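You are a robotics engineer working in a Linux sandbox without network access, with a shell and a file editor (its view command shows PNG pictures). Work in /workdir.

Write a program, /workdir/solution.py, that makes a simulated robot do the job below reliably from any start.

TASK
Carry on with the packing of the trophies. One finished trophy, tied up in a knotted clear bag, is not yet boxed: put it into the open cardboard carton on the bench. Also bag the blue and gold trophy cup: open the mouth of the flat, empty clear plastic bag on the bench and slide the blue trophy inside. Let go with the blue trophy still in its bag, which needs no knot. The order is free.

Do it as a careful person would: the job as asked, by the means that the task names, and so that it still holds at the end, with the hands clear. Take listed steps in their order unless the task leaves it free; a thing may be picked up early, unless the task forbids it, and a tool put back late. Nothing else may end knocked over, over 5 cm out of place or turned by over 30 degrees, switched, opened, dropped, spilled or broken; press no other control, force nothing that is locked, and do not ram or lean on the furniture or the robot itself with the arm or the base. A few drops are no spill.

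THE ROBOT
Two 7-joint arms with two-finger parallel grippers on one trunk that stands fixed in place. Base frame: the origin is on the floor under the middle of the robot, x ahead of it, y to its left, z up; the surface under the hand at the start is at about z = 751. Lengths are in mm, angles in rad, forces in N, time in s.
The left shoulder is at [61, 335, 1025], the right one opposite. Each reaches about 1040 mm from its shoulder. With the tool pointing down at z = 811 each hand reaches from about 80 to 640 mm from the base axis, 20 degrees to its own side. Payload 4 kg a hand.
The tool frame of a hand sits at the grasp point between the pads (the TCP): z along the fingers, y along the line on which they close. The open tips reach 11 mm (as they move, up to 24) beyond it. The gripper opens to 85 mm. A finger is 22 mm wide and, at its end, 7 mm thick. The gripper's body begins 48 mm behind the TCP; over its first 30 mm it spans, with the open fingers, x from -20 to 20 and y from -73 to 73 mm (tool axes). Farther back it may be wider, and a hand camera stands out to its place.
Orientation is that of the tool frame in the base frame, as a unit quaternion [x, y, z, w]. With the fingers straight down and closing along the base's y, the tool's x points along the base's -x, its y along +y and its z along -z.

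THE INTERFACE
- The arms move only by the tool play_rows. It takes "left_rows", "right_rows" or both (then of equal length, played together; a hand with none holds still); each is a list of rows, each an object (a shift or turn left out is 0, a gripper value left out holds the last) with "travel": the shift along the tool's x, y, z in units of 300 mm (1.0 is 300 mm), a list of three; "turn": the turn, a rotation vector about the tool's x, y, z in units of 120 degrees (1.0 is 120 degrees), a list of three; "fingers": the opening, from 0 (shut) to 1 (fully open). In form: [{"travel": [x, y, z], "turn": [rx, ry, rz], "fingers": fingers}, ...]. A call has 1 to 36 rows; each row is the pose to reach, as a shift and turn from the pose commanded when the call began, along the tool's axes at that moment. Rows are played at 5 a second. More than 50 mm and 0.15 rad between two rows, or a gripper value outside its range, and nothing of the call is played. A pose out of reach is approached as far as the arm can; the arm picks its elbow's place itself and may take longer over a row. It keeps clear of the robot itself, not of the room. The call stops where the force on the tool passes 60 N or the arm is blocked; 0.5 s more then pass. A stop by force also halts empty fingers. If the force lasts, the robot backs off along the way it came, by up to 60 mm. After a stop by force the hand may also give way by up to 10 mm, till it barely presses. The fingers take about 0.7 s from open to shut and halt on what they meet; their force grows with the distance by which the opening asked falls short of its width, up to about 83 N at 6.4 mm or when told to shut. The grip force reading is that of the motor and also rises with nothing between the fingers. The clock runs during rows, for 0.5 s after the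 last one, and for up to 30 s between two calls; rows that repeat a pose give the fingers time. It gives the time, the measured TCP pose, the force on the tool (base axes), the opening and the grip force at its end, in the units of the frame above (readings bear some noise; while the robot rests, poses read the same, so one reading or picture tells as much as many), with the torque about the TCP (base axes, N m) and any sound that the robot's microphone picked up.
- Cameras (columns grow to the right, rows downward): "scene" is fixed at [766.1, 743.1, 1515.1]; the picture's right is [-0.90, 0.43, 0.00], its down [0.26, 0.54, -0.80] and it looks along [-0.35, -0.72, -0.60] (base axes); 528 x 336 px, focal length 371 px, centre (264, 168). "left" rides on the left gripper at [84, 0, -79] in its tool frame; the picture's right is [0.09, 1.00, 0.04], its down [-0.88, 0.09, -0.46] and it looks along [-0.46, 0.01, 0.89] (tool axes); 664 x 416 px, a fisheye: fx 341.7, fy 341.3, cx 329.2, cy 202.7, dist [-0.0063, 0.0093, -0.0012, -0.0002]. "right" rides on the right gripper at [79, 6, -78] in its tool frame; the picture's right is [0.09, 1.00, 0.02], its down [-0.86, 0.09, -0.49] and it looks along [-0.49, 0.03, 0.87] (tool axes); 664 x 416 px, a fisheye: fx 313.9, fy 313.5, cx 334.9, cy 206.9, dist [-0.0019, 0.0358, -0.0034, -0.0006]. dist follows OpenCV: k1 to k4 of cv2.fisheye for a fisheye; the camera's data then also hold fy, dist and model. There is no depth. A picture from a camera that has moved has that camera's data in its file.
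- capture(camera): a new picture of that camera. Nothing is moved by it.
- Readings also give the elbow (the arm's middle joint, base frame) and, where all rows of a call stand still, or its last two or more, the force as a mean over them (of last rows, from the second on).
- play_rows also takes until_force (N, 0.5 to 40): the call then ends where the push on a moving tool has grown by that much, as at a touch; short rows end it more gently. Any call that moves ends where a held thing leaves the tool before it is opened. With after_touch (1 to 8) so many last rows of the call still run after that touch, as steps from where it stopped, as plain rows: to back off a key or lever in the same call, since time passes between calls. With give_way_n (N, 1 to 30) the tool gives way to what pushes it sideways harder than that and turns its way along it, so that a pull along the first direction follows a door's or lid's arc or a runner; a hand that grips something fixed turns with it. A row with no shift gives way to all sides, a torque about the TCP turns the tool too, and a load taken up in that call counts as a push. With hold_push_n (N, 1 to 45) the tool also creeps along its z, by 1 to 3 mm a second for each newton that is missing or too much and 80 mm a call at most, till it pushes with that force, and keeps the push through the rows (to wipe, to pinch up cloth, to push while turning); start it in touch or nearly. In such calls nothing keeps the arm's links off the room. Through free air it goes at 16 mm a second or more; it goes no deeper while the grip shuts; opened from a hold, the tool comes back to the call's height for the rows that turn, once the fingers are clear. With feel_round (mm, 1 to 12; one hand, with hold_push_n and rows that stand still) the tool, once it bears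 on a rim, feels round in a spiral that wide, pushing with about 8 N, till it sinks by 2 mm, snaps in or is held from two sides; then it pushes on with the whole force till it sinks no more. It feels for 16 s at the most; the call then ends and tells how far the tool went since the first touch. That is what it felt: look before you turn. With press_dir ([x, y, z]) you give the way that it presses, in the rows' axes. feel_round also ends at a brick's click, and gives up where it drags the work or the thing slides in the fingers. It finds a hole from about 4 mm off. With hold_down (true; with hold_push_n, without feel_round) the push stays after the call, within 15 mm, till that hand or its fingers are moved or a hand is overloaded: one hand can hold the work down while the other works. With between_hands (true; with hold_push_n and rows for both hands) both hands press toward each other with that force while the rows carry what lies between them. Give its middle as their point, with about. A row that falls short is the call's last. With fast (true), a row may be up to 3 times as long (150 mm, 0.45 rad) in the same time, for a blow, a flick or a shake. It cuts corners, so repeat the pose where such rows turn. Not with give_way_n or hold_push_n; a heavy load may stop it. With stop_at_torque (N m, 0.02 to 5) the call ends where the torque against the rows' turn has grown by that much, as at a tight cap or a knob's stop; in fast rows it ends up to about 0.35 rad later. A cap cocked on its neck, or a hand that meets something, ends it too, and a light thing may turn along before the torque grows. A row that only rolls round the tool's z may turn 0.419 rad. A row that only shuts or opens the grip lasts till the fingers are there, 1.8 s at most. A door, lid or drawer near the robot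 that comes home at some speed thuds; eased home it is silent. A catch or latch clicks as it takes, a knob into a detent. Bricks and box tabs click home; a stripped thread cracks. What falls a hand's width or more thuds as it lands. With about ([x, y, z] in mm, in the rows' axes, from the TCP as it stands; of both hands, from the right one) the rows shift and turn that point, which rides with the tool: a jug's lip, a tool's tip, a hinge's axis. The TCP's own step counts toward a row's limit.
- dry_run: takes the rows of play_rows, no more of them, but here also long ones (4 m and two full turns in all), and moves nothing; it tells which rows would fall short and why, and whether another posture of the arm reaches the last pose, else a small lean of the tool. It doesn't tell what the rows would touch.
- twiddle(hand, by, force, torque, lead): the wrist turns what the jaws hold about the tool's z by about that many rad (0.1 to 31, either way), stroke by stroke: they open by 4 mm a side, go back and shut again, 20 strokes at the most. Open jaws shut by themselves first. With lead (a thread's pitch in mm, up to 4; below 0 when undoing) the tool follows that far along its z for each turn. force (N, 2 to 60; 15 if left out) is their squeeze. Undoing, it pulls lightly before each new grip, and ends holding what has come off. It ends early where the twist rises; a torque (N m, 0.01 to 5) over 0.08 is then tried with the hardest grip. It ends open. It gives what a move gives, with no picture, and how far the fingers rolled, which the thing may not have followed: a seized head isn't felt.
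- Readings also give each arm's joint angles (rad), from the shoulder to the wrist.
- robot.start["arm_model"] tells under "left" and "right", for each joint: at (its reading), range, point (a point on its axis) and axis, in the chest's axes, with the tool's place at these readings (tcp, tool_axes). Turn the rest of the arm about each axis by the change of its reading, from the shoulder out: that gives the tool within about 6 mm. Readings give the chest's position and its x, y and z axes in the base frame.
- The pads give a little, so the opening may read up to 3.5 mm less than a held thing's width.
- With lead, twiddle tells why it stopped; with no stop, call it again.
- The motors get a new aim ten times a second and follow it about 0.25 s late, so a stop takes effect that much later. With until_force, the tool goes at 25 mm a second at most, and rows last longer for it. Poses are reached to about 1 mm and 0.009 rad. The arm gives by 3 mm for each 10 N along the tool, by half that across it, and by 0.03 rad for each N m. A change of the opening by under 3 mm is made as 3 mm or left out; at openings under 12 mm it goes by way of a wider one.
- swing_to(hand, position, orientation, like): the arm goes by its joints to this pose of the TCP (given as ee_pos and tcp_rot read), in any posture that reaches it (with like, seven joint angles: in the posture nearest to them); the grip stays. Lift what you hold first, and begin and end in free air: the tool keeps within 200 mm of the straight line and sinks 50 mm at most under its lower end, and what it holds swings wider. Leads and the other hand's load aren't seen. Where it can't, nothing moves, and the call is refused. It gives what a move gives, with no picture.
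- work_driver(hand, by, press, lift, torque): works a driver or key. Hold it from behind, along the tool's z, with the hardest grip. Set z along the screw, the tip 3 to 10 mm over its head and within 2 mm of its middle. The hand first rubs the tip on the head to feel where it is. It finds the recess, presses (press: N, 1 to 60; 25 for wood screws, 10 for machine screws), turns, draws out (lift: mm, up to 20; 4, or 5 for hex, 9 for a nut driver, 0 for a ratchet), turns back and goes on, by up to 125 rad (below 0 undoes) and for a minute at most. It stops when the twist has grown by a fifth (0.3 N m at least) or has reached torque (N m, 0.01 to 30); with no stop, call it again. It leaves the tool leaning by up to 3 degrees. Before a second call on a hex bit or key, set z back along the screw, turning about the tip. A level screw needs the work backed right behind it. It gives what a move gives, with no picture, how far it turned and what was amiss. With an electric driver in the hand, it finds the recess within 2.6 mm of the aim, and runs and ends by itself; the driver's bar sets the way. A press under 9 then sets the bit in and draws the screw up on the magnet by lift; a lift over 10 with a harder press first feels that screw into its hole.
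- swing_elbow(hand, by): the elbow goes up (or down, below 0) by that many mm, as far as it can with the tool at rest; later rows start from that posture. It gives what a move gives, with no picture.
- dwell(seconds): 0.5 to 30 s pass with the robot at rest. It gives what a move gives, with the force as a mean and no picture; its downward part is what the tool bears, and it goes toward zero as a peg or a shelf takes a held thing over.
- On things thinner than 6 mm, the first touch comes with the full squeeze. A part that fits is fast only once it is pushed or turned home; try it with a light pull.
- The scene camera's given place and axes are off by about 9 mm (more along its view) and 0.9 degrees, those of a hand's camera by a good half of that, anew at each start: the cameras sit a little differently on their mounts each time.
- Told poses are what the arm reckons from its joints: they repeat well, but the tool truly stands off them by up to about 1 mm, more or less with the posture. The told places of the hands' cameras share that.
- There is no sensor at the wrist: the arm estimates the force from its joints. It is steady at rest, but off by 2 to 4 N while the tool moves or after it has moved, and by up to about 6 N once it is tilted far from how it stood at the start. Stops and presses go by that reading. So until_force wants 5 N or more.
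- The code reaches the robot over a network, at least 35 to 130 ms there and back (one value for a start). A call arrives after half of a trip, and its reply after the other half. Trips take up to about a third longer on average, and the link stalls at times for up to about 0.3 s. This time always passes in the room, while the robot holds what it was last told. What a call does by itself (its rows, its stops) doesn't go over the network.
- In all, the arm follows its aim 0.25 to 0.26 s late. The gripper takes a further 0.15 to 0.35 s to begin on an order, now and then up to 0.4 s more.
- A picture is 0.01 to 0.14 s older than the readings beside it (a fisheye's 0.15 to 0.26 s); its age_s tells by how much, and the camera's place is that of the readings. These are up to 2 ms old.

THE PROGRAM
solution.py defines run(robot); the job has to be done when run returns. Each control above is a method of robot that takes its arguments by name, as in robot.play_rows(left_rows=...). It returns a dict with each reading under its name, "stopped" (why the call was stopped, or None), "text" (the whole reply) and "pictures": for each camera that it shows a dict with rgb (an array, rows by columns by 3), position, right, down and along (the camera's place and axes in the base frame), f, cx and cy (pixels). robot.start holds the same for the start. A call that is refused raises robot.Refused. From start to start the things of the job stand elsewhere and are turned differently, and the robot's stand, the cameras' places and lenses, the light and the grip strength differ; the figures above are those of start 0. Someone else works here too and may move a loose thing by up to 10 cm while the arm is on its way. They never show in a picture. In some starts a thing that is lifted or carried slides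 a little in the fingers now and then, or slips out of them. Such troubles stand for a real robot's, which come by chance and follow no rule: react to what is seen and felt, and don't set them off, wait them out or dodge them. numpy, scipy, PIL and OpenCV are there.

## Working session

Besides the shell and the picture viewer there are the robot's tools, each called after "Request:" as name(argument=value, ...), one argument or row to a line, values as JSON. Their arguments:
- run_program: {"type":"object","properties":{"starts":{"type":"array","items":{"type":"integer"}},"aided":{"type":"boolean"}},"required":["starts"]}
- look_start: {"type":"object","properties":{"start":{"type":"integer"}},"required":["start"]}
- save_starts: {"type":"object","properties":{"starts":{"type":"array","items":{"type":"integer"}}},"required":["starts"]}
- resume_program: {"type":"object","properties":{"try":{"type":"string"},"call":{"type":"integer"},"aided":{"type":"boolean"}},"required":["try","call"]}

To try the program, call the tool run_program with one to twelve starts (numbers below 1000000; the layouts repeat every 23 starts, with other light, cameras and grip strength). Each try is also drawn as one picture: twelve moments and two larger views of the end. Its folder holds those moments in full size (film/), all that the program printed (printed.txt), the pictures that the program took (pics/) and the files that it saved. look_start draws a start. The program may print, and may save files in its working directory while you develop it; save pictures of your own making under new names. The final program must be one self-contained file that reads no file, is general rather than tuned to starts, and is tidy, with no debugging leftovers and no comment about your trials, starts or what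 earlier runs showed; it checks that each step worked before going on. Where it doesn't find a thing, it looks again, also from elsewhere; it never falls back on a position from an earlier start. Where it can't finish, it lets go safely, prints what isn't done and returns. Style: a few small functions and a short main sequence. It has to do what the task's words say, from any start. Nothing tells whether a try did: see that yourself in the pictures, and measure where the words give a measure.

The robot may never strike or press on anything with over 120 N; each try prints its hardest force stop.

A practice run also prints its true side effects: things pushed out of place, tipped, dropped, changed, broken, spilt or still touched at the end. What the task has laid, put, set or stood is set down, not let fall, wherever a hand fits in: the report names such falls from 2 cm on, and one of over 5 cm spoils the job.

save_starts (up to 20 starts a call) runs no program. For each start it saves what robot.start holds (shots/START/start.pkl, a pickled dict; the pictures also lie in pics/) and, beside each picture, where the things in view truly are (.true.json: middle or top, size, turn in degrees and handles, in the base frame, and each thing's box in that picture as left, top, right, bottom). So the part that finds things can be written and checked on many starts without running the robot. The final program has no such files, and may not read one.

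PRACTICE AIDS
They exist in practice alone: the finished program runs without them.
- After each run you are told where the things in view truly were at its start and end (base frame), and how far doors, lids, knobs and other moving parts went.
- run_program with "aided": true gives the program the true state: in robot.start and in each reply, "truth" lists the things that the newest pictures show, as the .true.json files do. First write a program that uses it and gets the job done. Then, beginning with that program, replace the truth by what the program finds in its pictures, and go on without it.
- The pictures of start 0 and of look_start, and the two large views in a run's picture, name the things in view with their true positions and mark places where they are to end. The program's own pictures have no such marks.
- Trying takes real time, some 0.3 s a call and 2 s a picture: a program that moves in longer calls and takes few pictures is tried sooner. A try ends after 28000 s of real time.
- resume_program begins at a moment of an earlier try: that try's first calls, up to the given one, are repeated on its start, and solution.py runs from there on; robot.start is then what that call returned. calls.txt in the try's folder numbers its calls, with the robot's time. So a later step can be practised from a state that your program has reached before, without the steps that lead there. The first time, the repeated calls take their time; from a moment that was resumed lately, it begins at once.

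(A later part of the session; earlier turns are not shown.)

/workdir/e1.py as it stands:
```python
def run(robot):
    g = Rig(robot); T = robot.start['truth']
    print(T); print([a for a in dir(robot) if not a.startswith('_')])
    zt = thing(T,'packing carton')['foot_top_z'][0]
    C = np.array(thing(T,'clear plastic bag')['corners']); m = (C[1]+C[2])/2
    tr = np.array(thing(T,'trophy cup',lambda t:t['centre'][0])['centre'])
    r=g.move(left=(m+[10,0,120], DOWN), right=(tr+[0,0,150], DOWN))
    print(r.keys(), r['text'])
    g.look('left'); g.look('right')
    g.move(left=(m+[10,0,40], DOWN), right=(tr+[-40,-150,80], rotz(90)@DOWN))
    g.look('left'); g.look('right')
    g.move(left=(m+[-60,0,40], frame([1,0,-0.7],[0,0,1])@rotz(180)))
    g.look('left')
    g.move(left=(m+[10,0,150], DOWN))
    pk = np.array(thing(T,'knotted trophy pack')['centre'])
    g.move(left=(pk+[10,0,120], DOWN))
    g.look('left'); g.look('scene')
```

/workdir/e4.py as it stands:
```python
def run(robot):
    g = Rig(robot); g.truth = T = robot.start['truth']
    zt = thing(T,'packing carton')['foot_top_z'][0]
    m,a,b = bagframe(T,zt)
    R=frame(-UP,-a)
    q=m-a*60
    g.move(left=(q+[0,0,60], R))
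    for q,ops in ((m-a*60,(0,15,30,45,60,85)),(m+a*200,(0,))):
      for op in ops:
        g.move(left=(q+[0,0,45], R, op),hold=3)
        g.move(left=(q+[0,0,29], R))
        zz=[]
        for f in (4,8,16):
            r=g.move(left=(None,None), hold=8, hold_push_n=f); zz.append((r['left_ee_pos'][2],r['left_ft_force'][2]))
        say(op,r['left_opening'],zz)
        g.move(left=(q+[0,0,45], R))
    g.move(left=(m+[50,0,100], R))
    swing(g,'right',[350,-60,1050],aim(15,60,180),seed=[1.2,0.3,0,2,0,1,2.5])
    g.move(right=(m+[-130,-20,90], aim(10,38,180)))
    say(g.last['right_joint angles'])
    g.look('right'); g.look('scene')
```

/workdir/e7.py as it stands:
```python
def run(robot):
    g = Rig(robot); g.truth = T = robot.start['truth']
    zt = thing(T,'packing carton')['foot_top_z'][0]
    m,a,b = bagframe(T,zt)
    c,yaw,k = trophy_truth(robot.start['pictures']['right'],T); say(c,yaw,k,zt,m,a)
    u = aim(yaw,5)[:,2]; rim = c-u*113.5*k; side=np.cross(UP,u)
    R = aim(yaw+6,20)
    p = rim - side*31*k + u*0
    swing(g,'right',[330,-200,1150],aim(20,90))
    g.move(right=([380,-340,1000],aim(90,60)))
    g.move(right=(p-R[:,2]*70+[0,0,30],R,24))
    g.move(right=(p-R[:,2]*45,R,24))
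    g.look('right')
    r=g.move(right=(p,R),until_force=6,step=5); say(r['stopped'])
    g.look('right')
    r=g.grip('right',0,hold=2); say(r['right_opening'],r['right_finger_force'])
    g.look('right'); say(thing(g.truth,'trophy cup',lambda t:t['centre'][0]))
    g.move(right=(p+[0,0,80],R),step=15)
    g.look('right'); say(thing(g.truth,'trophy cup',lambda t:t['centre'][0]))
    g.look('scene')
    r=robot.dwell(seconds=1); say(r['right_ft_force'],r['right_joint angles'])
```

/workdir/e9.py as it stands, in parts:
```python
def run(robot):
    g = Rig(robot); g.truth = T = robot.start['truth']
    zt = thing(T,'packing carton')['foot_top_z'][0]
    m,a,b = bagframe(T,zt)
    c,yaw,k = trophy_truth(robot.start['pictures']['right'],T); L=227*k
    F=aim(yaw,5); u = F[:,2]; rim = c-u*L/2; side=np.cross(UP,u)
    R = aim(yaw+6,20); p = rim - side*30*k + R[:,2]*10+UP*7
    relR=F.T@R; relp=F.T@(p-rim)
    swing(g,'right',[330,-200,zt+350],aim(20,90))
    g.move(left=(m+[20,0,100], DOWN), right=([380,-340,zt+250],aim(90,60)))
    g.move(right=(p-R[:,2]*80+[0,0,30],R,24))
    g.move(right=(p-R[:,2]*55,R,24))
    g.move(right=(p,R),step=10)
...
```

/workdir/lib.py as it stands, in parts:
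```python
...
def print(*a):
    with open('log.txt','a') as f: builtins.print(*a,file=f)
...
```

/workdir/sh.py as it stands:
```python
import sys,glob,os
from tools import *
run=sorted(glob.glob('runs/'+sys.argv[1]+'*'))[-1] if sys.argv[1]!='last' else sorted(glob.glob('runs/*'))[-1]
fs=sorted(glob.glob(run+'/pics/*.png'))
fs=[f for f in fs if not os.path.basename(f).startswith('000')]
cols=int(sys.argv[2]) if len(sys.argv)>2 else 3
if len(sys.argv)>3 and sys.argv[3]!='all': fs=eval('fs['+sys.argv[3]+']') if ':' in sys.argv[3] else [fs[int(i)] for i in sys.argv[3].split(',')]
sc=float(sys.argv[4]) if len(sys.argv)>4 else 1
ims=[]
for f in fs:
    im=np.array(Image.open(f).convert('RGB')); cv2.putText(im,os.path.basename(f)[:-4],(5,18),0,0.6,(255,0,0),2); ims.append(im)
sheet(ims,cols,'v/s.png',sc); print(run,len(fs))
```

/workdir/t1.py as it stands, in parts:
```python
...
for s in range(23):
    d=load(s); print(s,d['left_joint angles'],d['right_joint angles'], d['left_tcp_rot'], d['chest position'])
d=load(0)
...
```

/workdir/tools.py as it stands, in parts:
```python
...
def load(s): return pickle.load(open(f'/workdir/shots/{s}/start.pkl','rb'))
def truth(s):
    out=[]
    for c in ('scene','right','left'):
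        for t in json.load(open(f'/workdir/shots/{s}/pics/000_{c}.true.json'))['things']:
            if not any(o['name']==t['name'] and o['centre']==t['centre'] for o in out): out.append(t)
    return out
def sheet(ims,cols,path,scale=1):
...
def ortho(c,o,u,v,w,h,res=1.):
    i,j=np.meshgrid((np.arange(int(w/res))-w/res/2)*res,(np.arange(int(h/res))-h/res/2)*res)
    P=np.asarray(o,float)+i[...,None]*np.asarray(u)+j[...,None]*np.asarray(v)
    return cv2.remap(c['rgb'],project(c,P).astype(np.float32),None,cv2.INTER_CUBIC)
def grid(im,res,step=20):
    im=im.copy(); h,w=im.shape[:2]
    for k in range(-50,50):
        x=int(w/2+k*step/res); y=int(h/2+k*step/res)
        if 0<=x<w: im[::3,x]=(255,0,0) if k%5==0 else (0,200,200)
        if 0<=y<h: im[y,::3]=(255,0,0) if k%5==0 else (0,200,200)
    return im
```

```bash
cd /workdir && ls runs/017_start14/pics | grep png | tail -12; python sh.py 017_start14 3 -10: 1 && grep TRUE runs/017_start14/log.txt
```

```text
052_right.png
054_right.png
055_scene.png
058_right.png
059_left.png
061_right.png
062_left.png
063_scene.png
066_right.png
067_scene.png
069_left.png
runs/017_start14 10
      TRUE {'name': 'trophy cup', 'centre': [657.0, 95.0, 891.0], 'size': [94.0, 99.0, 254.0], 'yaw': 21.0, 'tilt': 85, 'foot_top_z': [831.0, 950.0]}
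      TRUE {'name': 'clear plastic bag', 'centre': [646.0, 77.0, 890.0], 'corners': [[514.0, 117.0, 891.0], [542.0, 16.0, 883.0], [800.0, -14.0, 888.0], [803.0, 163.0, 868.0]], 'top_z': 964.0}
      TRUE {'name': 'trophy cup', 'centre': [543.0, 408.0, 890.0], 'size': [94.0, 99.0, 254.0], 'yaw': -78.0, 'tilt': 85, 'foot_top_z': [831.0, 949.0]}
      TRUE {'name': 'trophy cup', 'centre': [835.0, 300.0, 899.0], 'size': [94.0, 99.0, 254.0], 'yaw': 163.0, 'tilt': 85, 'foot_top_z': [839.0, 960.0]}
      TRUE {'name': 'trophy cup', 'centre': [657.0, 95.0, 891.0], 'size': [94.0, 99.0, 254.0], 'yaw': 19.0, 'tilt': 85, 'foot_top_z': [832.0, 950.0]}
      TRUE {'name': 'clear plastic bag', 'centre': [646.0, 77.0, 889.0], 'corners': [[512.0, 120.0, 889.0], [542.0, 13.0, 881.0], [801.0, -14.0, 887.0], [803.0, 163.0, 867.0]], 'top_z': 964.0}
      TRUE {'name': 'trophy cup', 'centre': [543.0, 408.0, 890.0], 'size': [94.0, 99.0, 254.0], 'yaw': -78.0, 'tilt': 85, 'foot_top_z': [831.0, 949.0]}
      TRUE {'name': 'trophy cup', 'centre': [835.0, 300.0, 899.0], 'size': [94.0, 99.0, 254.0], 'yaw': 163.0, 'tilt': 85, 'foot_top_z': [839.0, 960.0]}
```

View /workdir/v/s.png

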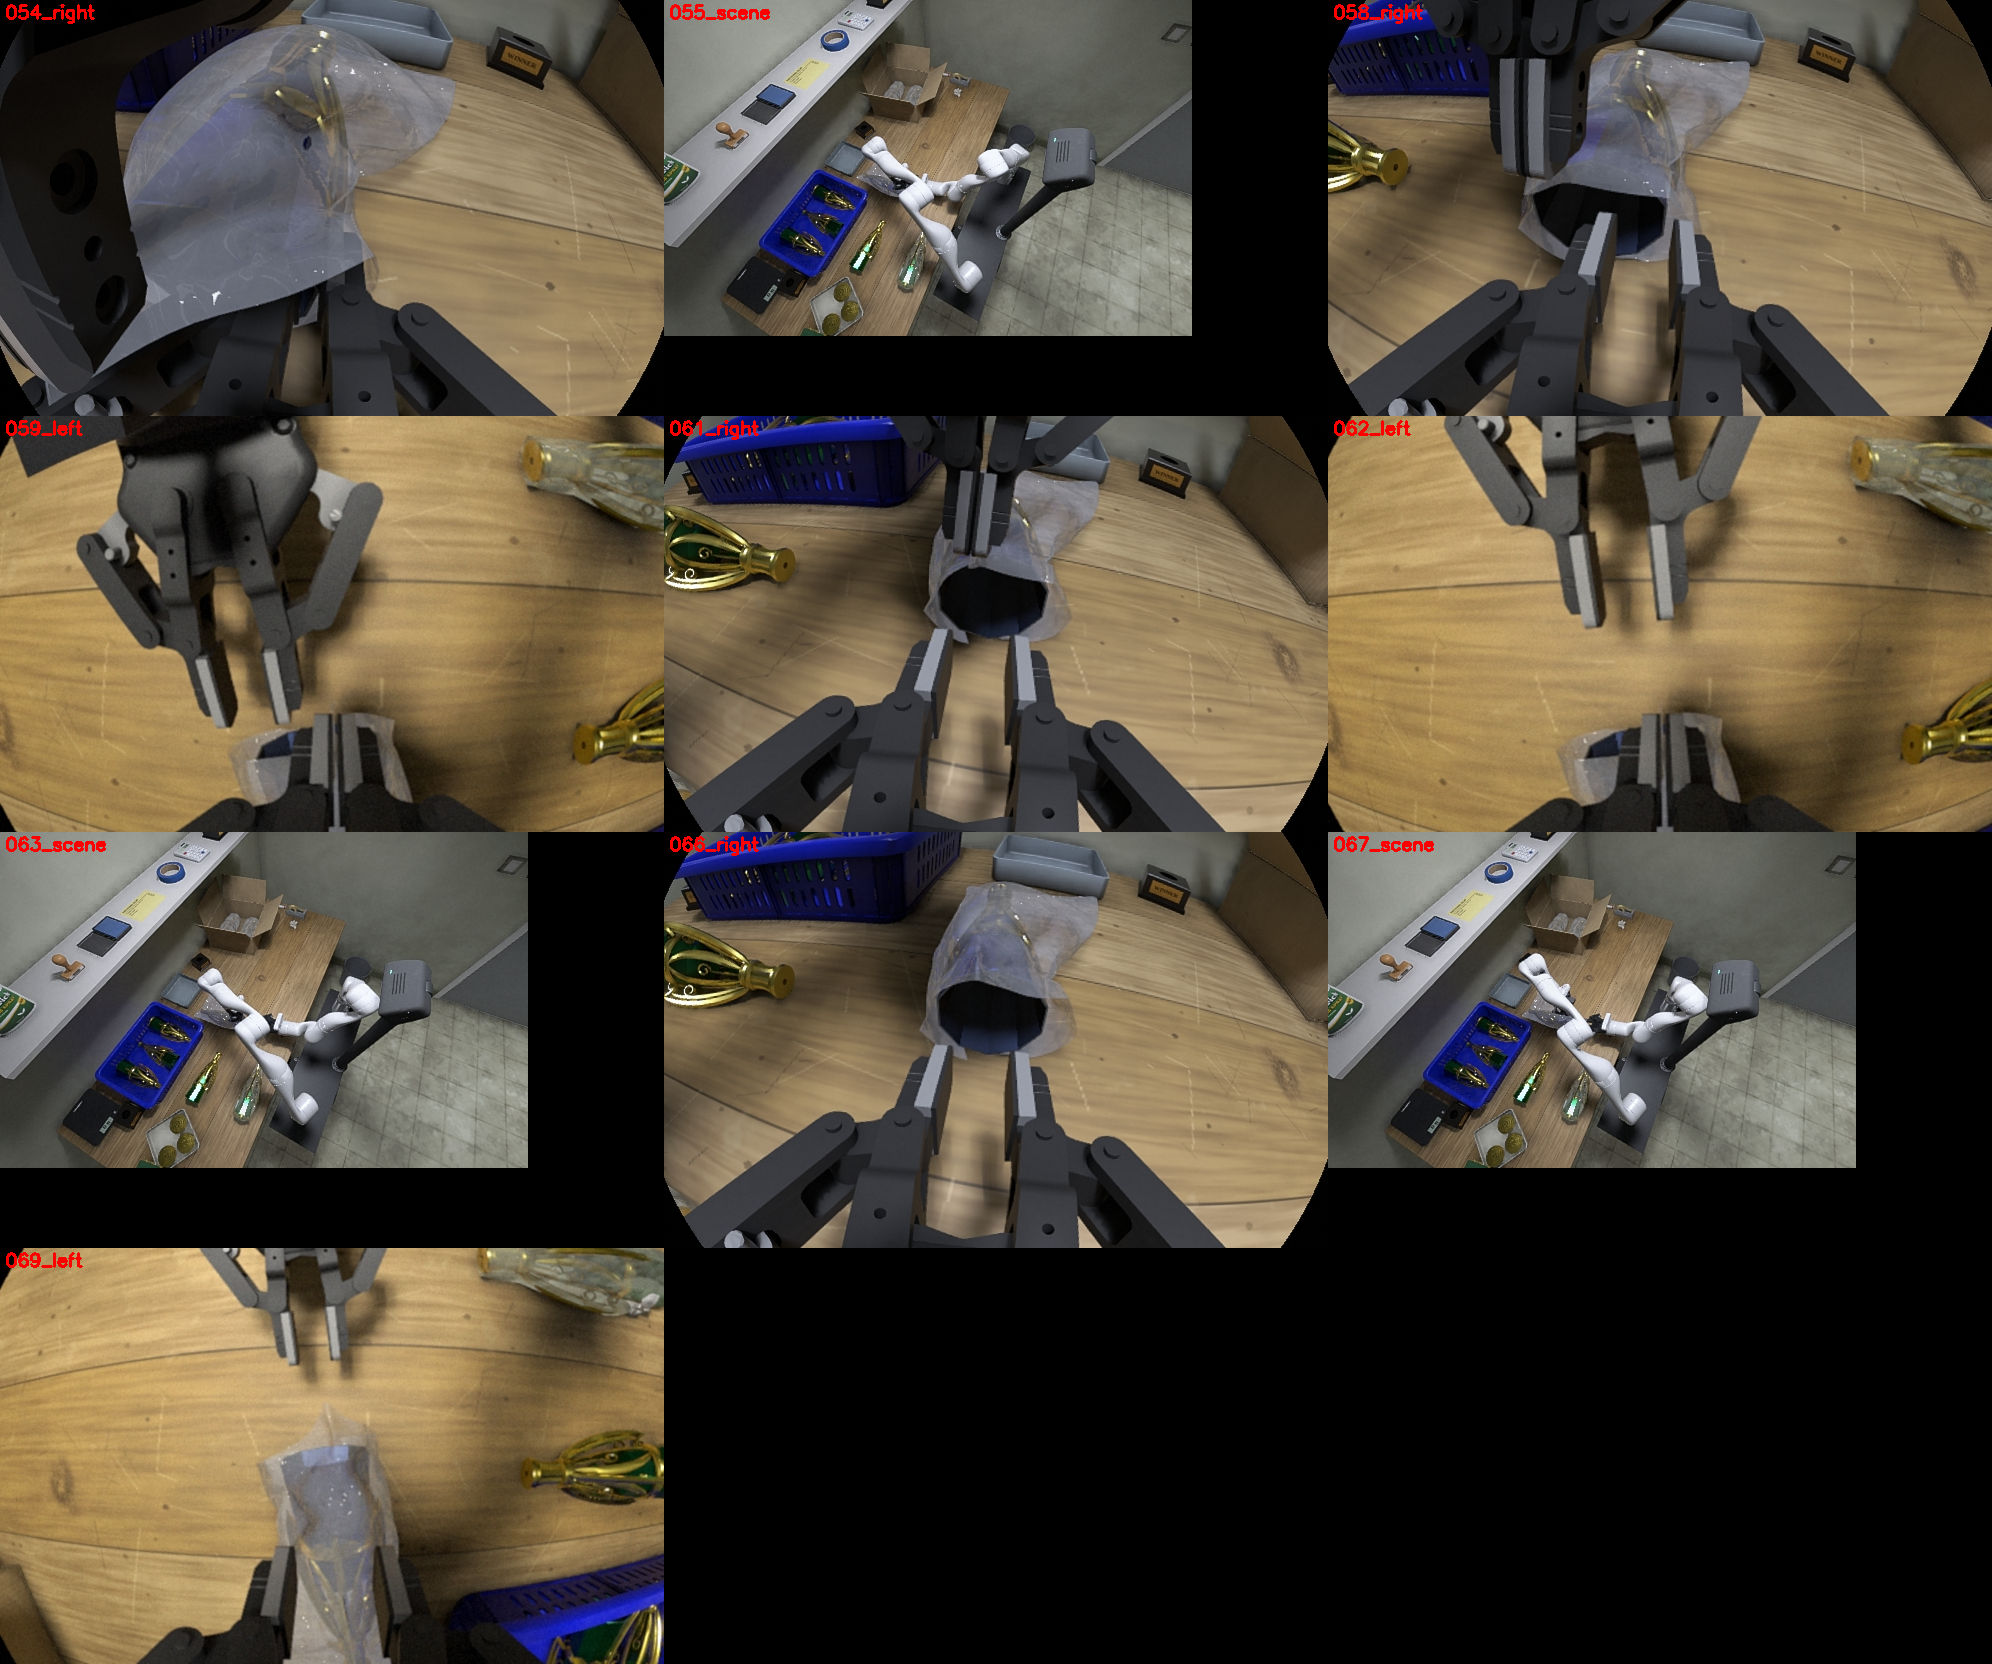

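```bash
cd /workdir && cat > lay.py <<'EOF'
from tools import *
import sys
ims=[]
for s in range(23):
    S=load(s); T=truth(s); c=S['pictures']['scene']
    car=[t for t in T if t['name']=='packing carton'][0]; zt=car['foot_top_z'][0]; k=car['size'][0]/293
    im=ortho(c,[550,-100,zt+20],[0,-1,0],[-1,0,0],1500,1150,3.2)
    def px(p): return (int((-(p[1]+100))/3.2+im.shape[1]/2),int(-(p[0]-550)/3.2+im.shape[0]/2))
    im=im.copy()
    y=np.radians(car['yaw']); R=np.array([[np.cos(y),-np.sin(y)],[np.sin(y),np.cos(y)]])
    P=np.array([[-1,-1],[1,-1],[1,1],[-1,1]])*[146.5*k,141.5*k]@R.T+car['centre'][:2]
    cv2.polylines(im,[np.array([px(p) for p in P])],True,(255,255,0),1)
    for q in ([[-146,-140],[-146,-241],[146,-241],[146,-140]],[[-145,-141],[-220,-141],[-220,141],[-145,141]]):
        P=np.array(q)*k@R.T+car['centre'][:2]; cv2.polylines(im,[np.array([px(p) for p in P])],False,(0,255,255),1)
    for p in ([61,335],[61,-335]): cv2.circle(im,px(p),4,(255,0,0),-1); 
    cv2.circle(im,px([61,-335]),int(715/3.2),(255,0,0),1)
    cv2.putText(im,str(s),(5,20),0,0.7,(255,0,0),2); ims.append(im)
    g=lambda n:[t for t in T if t['name']==n]
    print(s,round(k,2),zt,'car',car['centre'][:2],car['yaw'],'pack',[(t['centre'],t['yaw']) for t in g('knotted trophy pack')],sorted(set(t['name'] for t in T)) if s in(0,14) else '')
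sheet(ims,4,'v/s.png')
EOF
python lay.py
```

```text
0 1.0 751.0 car [704.0, -302.0] -83.0 pack [([357.0, 290.0, 775.0], 10.0)] ['clear plastic bag', 'knotted trophy pack', 'packing carton', 'packing carton left flap', 'packing carton near flap', 'trophy cup']
1 1.13 865.0 car [770.0, -505.0] -13.0 pack [([377.0, 366.0, 891.0], 18.0)] 
2 1.12 856.0 car [749.0, -303.0] -8.0 pack [([375.0, 353.0, 882.0], 25.0)] 
3 1.11 849.0 car [713.0, -434.0] 91.0 pack [([400.0, 344.0, 875.0], -11.0)] 
4 1.09 834.0 car [931.0, -489.0] -113.0 pack [([548.0, 422.0, 859.0], 3.0)] 
5 1.1 825.0 car [691.0, -401.0] -5.0 pack [([404.0, 285.0, 851.0], -1.0)] 
6 1.11 829.0 car [859.0, -574.0] -41.0 pack [([380.0, 363.0, 855.0], 16.0)] 
7 1.13 854.0 car [579.0, -646.0] -88.0 pack [([314.0, 293.0, 880.0], 20.0)] 
8 1.13 847.0 car [744.0, -274.0] -174.0 pack [([363.0, 352.0, 874.0], 5.0)] 
9 0.99 749.0 car [686.0, -466.0] 133.0 pack [([355.0, 315.0, 773.0], 0.0)] 
10 1.13 865.0 car [850.0, -436.0] 43.0 pack [([384.0, 400.0, 892.0], 19.0)] 
11 1.1 818.0 car [738.0, -484.0] 83.0 pack [([355.0, 354.0, 844.0], 10.0)] 
12 0.97 741.0 car [789.0, -457.0] 5.0 pack [([316.0, 331.0, 764.0], 25.0)] 
13 0.98 750.0 car [751.0, -451.0] -132.0 pack [([353.0, 286.0, 773.0], 28.0)] 
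14 1.12 855.0 car [903.0, -524.0] -78.0 pack [([315.0, 365.0, 881.0], 11.0)] ['clear plastic bag', 'knotted trophy pack', 'packing carton', 'trophy cup']
15 1.13 847.0 car [817.0, -635.0] 9.0 pack [([410.0, 288.0, 873.0], -5.0)] 
16 1.1 834.0 car [717.0, -594.0] -5.0 pack [([435.0, 290.0, 859.0], 6.0)] 
17 1.0 749.0 car [712.0, -568.0] -31.0 pack [([344.0, 235.0, 772.0], -1.0)] 
18 0.99 741.0 car [626.0, -323.0] -8.0 pack [([384.0, 201.0, 764.0], 16.0)] 
19 1.13 849.0 car [704.0, -474.0] 115.0 pack [([324.0, 370.0, 876.0], 26.0)] 
20 1.01 755.0 car [787.0, -498.0] -180.0 pack [([315.0, 308.0, 778.0], 22.0)] 
21 1.14 866.0 car [797.0, -477.0] 110.0 pack [([363.0, 352.0, 892.0], 25.0)] 
22 0.98 742.0 car [724.0, -341.0] -3.0 pack [([408.0, 283.0, 765.0], 15.0)] 
```

View /workdir/v/s.png

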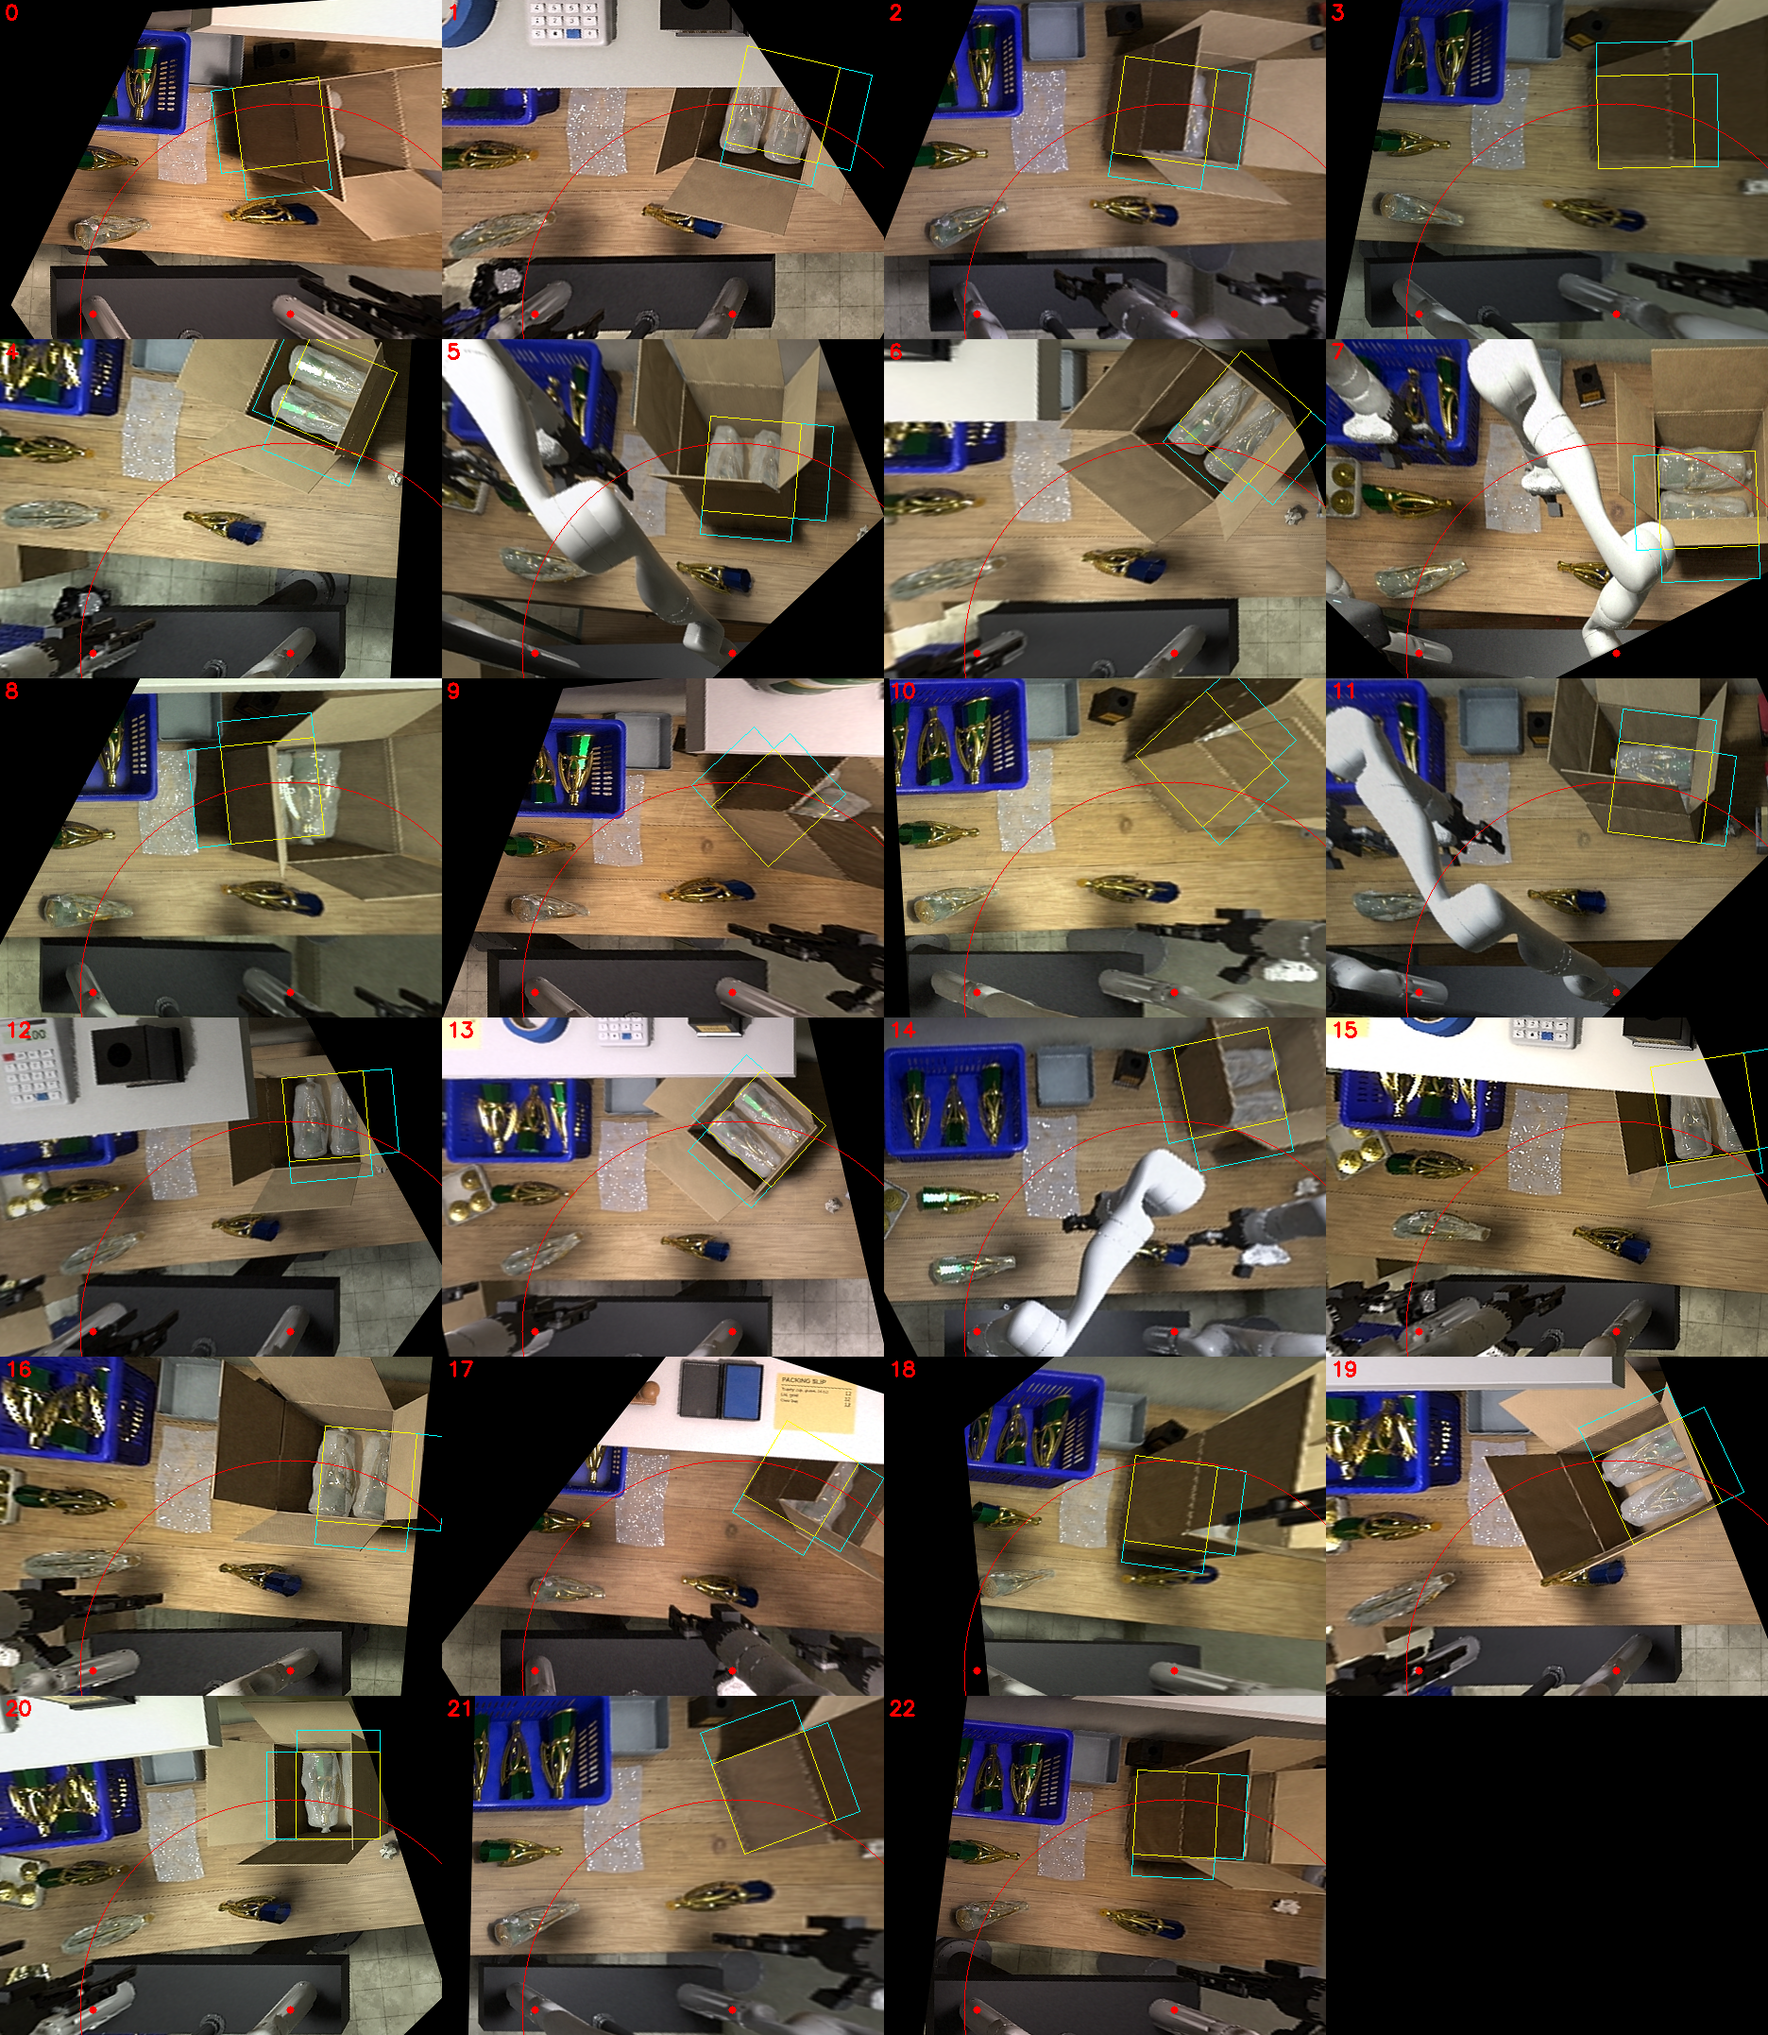

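```bash
cd /workdir && cat > shelf.py <<'EOF'
from tools import *
import sys
H=float(sys.argv[1]); ims=[]
for s in range(23):
    S=load(s); T=truth(s); c=S['pictures']['scene']
    car=[t for t in T if t['name']=='packing carton'][0]; zt=car['foot_top_z'][0]; k=car['size'][0]/293
    C=np.array([t for t in T if 'plastic' in t['name']][0]['corners']); C=C[np.argsort(C[:,0])]; o=C.mean(0); o[2]=zt
    a=(C[2]+C[3]-C[1]-C[0])*[1,1,0]; a/=np.linalg.norm(a); b=np.cross([0,0,1],a)
    im=ortho(c,o+a*150*k-b*200*k+[0,0,H*k],-b*k,-a*k,1400,600,3.)
    im=grid(im,3.,50); cv2.putText(im,str(s),(5,20),0,0.7,(255,0,0),2); ims.append(im)
    d=np.array(car['centre'])-o
    print(s,round(k,2),zt,'bag',o[:2].round(),round(np.degrees(np.arctan2(a[1],a[0]))),'car in bench',round(d@a/k),round(d@b/k),'L',np.round(S['left_ee_pos']-np.array([0,0,zt])),'R',np.round(S['right_ee_pos']-np.array([0,0,zt])),S['right_joint angles'],S['left_joint angles'])
sheet(ims,4,'v/s.png')
EOF
python shelf.py 530
```

```text
0 1.0 751.0 bag [660.  20.] -4 car in bench 65 -319 L [446. 110. 370.] R [ 393. -239.  436.] [2.278, -0.433, 1.403, 1.346, 0.445, 1.843, 2.375] [0.255, 0.342, -0.398, 1.227, 0.131, 1.595, 2.513]
1 1.13 865.0 bag [726.  88.] 0 car in bench 37 -524 L [367.  84. 351.] R [ 346. -148.  352.] [0.539, 0.084, -0.026, 1.22, 0.0, 1.834, 2.574] [0.663, 0.222, -0.014, 1.058, 0.003, 1.862, 2.468]
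2 1.12 856.0 bag [714.  92.] 2 car in bench 20 -353 L [331. 178. 350.] R [ 330. -179.  383.] [0.529, 0.03, 0.026, 1.206, -0.002, 1.904, 2.639] [0.499, 0.012, -0.009, 1.333, 0.0, 1.796, 2.635]
3 1.11 849.0 bag [712.  42.] -4 car in bench 28 -427 L [354. 129. 371.] R [ 382. -255.  349.] [2.129, -0.335, 1.424, 1.347, 0.346, 1.831, 2.52] [0.586, 0.127, -0.012, 1.161, 0.002, 1.854, 2.543]
4 1.09 834.0 bag [839. 143.] -5 car in bench 133 -570 L [333. 176. 346.] R [ 333. -174.  346.] [0.48, 0.009, -0.035, 1.422, 0.0, 1.71, 2.627] [0.44, 0.005, -0.07, 1.426, 0.0, 1.709, 2.63]
5 1.1 825.0 bag [693. -26.] -6 car in bench 36 -340 L [359. 112. 348.] R [ 306. -219.  397.] [1.26, -0.133, 0.696, 1.386, 0.089, 1.857, 2.599] [0.546, 0.141, -0.096, 1.302, 0.014, 1.698, 2.501]
6 1.11 829.0 bag [714.  99.] 0 car in bench 133 -606 L [368.  79. 348.] R [ 392. -241.  348.] [2.265, -0.463, 1.36, 1.389, 0.469, 1.826, 2.34] [0.639, 0.208, -0.052, 1.204, 0.009, 1.728, 2.452]
7 1.13 854.0 bag [651.  -2.] -2 car in bench -42 -570 L [458.  52. 351.] R [ 359. -288.  351.] [1.963, -0.417, 1.185, 1.386, 0.403, 1.897, 2.473] [0.552, 0.48, -0.134, 0.717, 0.07, 1.946, 2.494]
8 1.13 847.0 bag [725.  73.] 3 car in bench 3 -308 L [351. 134. 381.] R [ 351. -134.  351.] [0.557, 0.103, -0.037, 1.26, 0.003, 1.778, 2.55] [0.572, 0.124, -0.019, 1.14, 0.002, 1.878, 2.55]
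9 0.99 749.0 bag [654.  56.] -1 car in bench 41 -527 L [442. 129. 332.] R [ 396. -234.  426.] [-0.314, 0.133, -0.696, 1.337, 0.086, 1.702, 2.775] [0.054, 0.349, -0.625, 1.389, 0.202, 1.466, 2.47]
10 1.13 865.0 bag [733. 130.] 3 car in bench 81 -504 L [338. 164. 352.] R [ 350. -138.  378.] [0.456, 0.131, -0.157, 1.086, 0.021, 1.927, 2.539] [0.391, 0.052, -0.157, 1.257, 0.009, 1.833, 2.601]
11 1.1 818.0 bag [670. 102.] 2 car in bench 46 -537 L [350. 138. 346.] R [ 343. -155.  382.] [0.541, 0.059, -0.012, 1.304, 0.002, 1.777, 2.59] [0.56, 0.084, -0.024, 1.393, 0.002, 1.667, 2.559]
12 0.97 741.0 bag [638. 122.] 7 car in bench 85 -610 L [437. 143. 329.] R [ 402. -224.  377.] [-0.686, 0.353, -1.381, 1.489, 0.347, 1.581, 2.463] [-0.021, 0.337, -0.681, 1.45, 0.211, 1.428, 2.478]
13 0.98 750.0 bag [641.  35.] 1 car in bench 106 -496 L [361. 107. 413.] R [ 333. -175.  439.] [0.614, 0.007, 0.101, 1.395, 0.002, 1.738, 2.632] [0.625, 0.147, -0.012, 1.325, 0.002, 1.67, 2.505]
14 1.12 855.0 bag [664.  90.] 3 car in bench 188 -558 L [361. 108. 349.] R [ 325. -188.  350.] [0.7, -0.019, 0.206, 1.37, 0.003, 1.791, 2.651] [0.641, 0.161, 0.012, 1.173, -0.003, 1.806, 2.513]
15 1.13 847.0 bag [702. -22.] -4 car in bench 142 -535 L [376.  18. 386.] R [ 355. -292.  351.] [1.414, -0.136, 1.117, 1.424, 0.124, 1.775, 2.866] [0.817, 0.377, 0.084, 0.778, -0.033, 1.986, 2.389]
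16 1.1 834.0 bag [712.  -3.] -5 car in bench 47 -537 L [372.  55. 345.] R [ 363. -283.  346.] [-0.963, 0.534, -1.929, 1.417, 0.525, 1.88, 2.3] [0.696, 0.26, -0.031, 1.129, 0.009, 1.754, 2.419]
17 1.0 749.0 bag [648. -28.] -4 car in bench 99 -537 L [460.  21. 430.] R [ 376. -266.  391.] [2.115, -0.52, 1.23, 1.566, 0.496, 1.74, 2.302] [0.644, 0.511, -0.026, 0.747, 0.014, 1.883, 2.478]
18 0.99 741.0 bag [664. -58.] -5 car in bench -16 -270 L [454.  74. 364.] R [ 403. -221.  359.] [-0.661, 0.351, -1.339, 1.538, 0.34, 1.524, 2.463] [0.398, 0.394, -0.284, 1.192, 0.106, 1.569, 2.48]
19 1.13 849.0 bag [658.  78.] 0 car in bench 42 -487 L [349. 140. 352.] R [ 338. -163.  352.] [0.524, 0.04, -0.012, 1.319, 0.0, 1.78, 2.608] [0.508, 0.094, -0.08, 1.264, 0.007, 1.785, 2.555]
20 1.01 755.0 bag [634. 109.] 6 car in bench 83 -616 L [439. 139. 334.] R [ 417. -194.  389.] [-0.227, 0.232, -0.777, 1.347, 0.162, 1.625, 2.615] [0.063, 0.319, -0.572, 1.391, 0.175, 1.482, 2.51]
21 1.14 866.0 bag [709.  72.] 2 car in bench 64 -485 L [354. 126. 352.] R [ 325. -188.  352.] [0.623, -0.01, 0.134, 1.318, 0.002, 1.834, 2.655] [0.532, 0.136, -0.087, 1.161, 0.012, 1.847, 2.527]
22 0.98 742.0 bag [676.  14.] -5 car in bench 79 -357 L [355. 123. 428.] R [ 392. -241.  448.] [-0.058, 0.094, -0.363, 1.302, 0.035, 1.747, 2.843] [0.553, 0.115, -0.063, 1.339, 0.007, 1.686, 2.527]
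```

View /workdir/v/s.png

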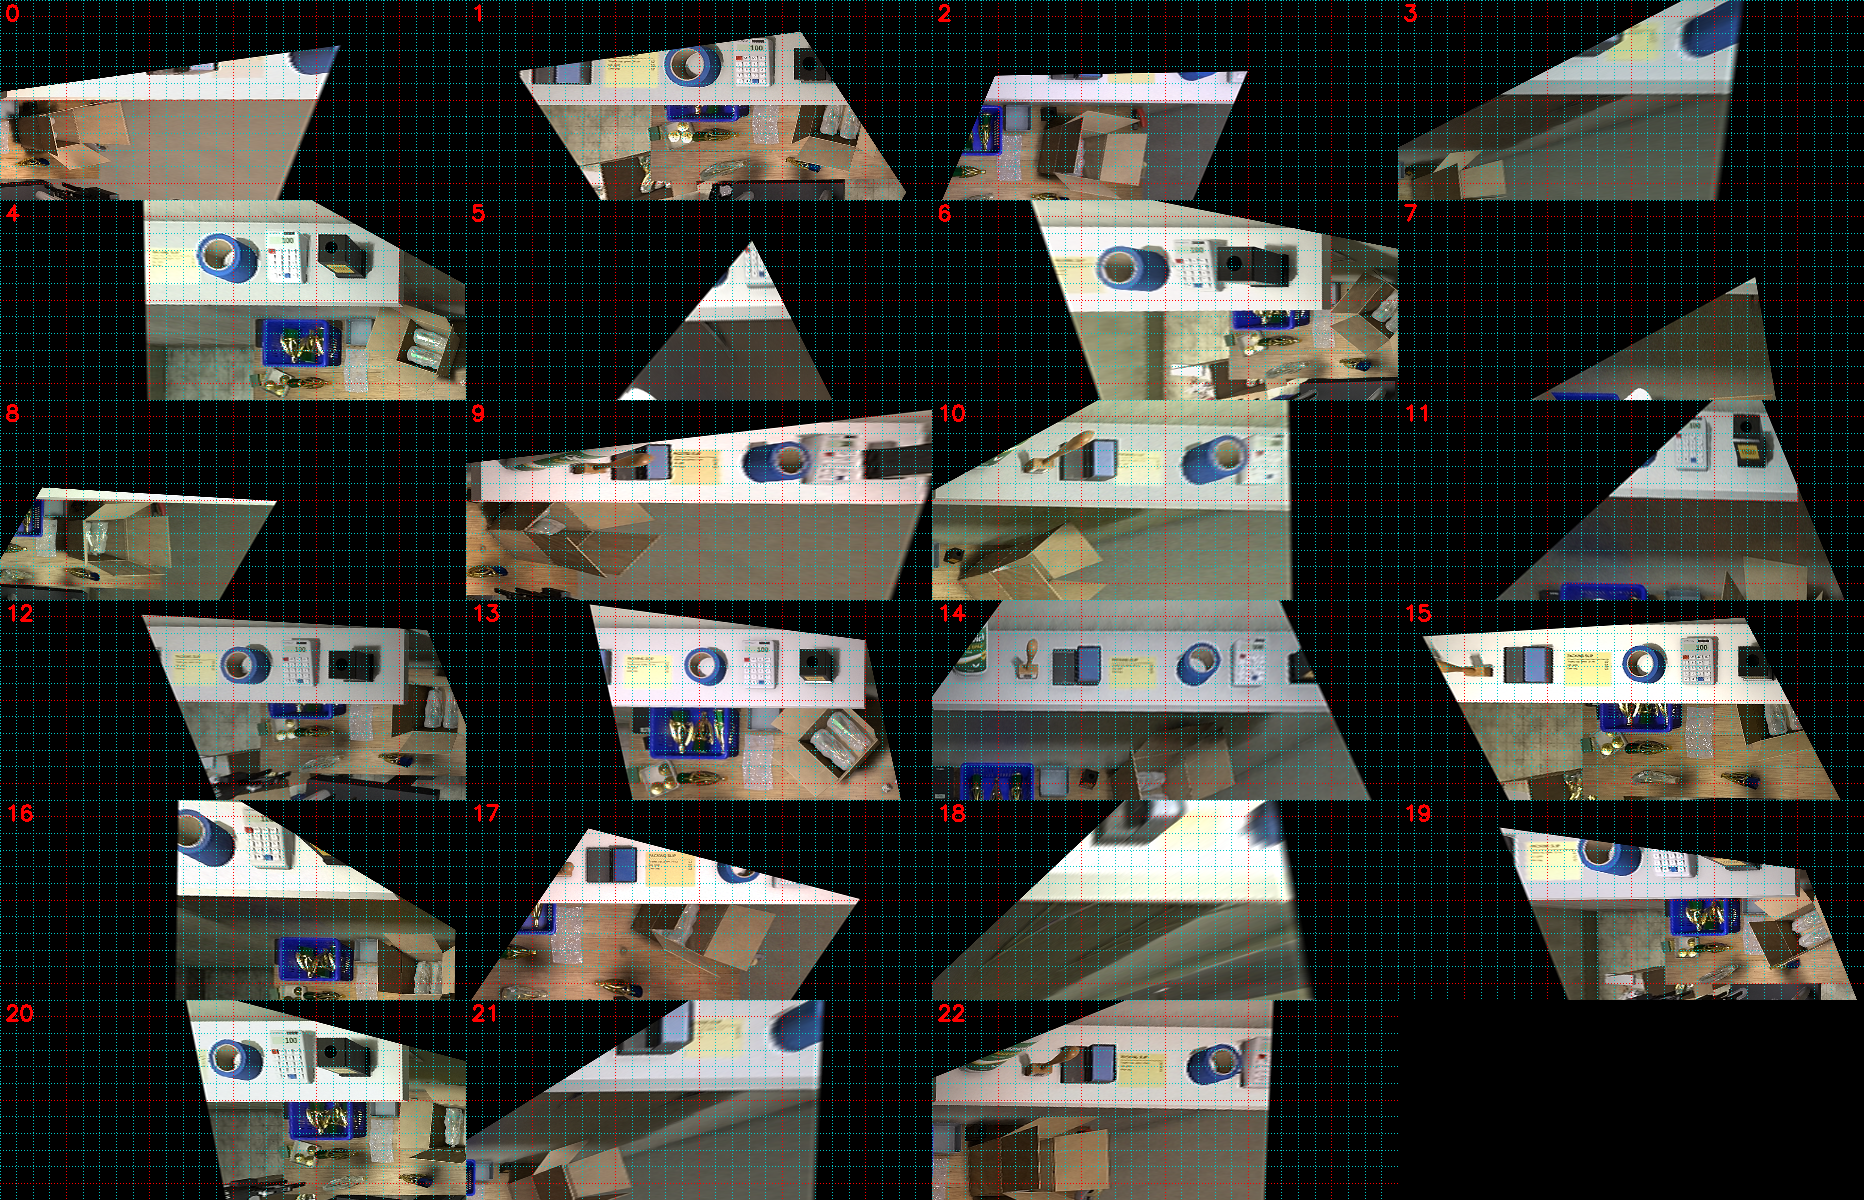

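Request:
save_starts(
  starts=[23,24,25,26,27,28,29,30,31,32,33,34,35,36,37,38,39,40,41,42],
)

```text
shots/23: start.pkl, pics/000_scene.true.json, pics/000_right.true.json, pics/000_left.true.json
shots/24: start.pkl, pics/000_scene.true.json, pics/000_right.true.json, pics/000_left.true.json
shots/25: start.pkl, pics/000_scene.true.json, pics/000_right.true.json, pics/000_left.true.json
shots/26: start.pkl, pics/000_scene.true.json, pics/000_right.true.json, pics/000_left.true.json
shots/27: start.pkl, pics/000_scene.true.json, pics/000_right.true.json, pics/000_left.true.json
shots/28: start.pkl, pics/000_scene.true.json, pics/000_right.true.json, pics/000_left.true.json
shots/29: start.pkl, pics/000_scene.true.json, pics/000_right.true.json, pics/000_left.true.json
shots/30: start.pkl, pics/000_scene.true.json, pics/000_right.true.json, pics/000_left.true.json
shots/31: start.pkl, pics/000_scene.true.json, pics/000_right.true.json, pics/000_left.true.json
shots/32: start.pkl, pics/000_scene.true.json, pics/000_right.true.json, pics/000_left.true.json
shots/33: start.pkl, pics/000_scene.true.json, pics/000_right.true.json, pics/000_left.true.json
shots/34: start.pkl, pics/000_scene.true.json, pics/000_right.true.json, pics/000_left.true.json
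shots/35: start.pkl, pics/000_scene.true.json, pics/000_right.true.json, pics/000_left.true.json
shots/36: start.pkl, pics/000_scene.true.json, pics/000_right.true.json, pics/000_left.true.json
shots/37: start.pkl, pics/000_scene.true.json, pics/000_right.true.json, pics/000_left.true.json
shots/38: start.pkl, pics/000_scene.true.json, pics/000_right.true.json, pics/000_left.true.json
shots/39: start.pkl, pics/000_scene.true.json, pics/000_right.true.json, pics/000_left.true.json
shots/40: start.pkl, pics/000_scene.true.json, pics/000_right.true.json, pics/000_left.true.json
shots/41: start.pkl, pics/000_scene.true.json, pics/000_right.true.json, pics/000_left.true.json
shots/42: start.pkl, pics/000_scene.true.json, pics/000_right.true.json, pics/000_left.true.json
```

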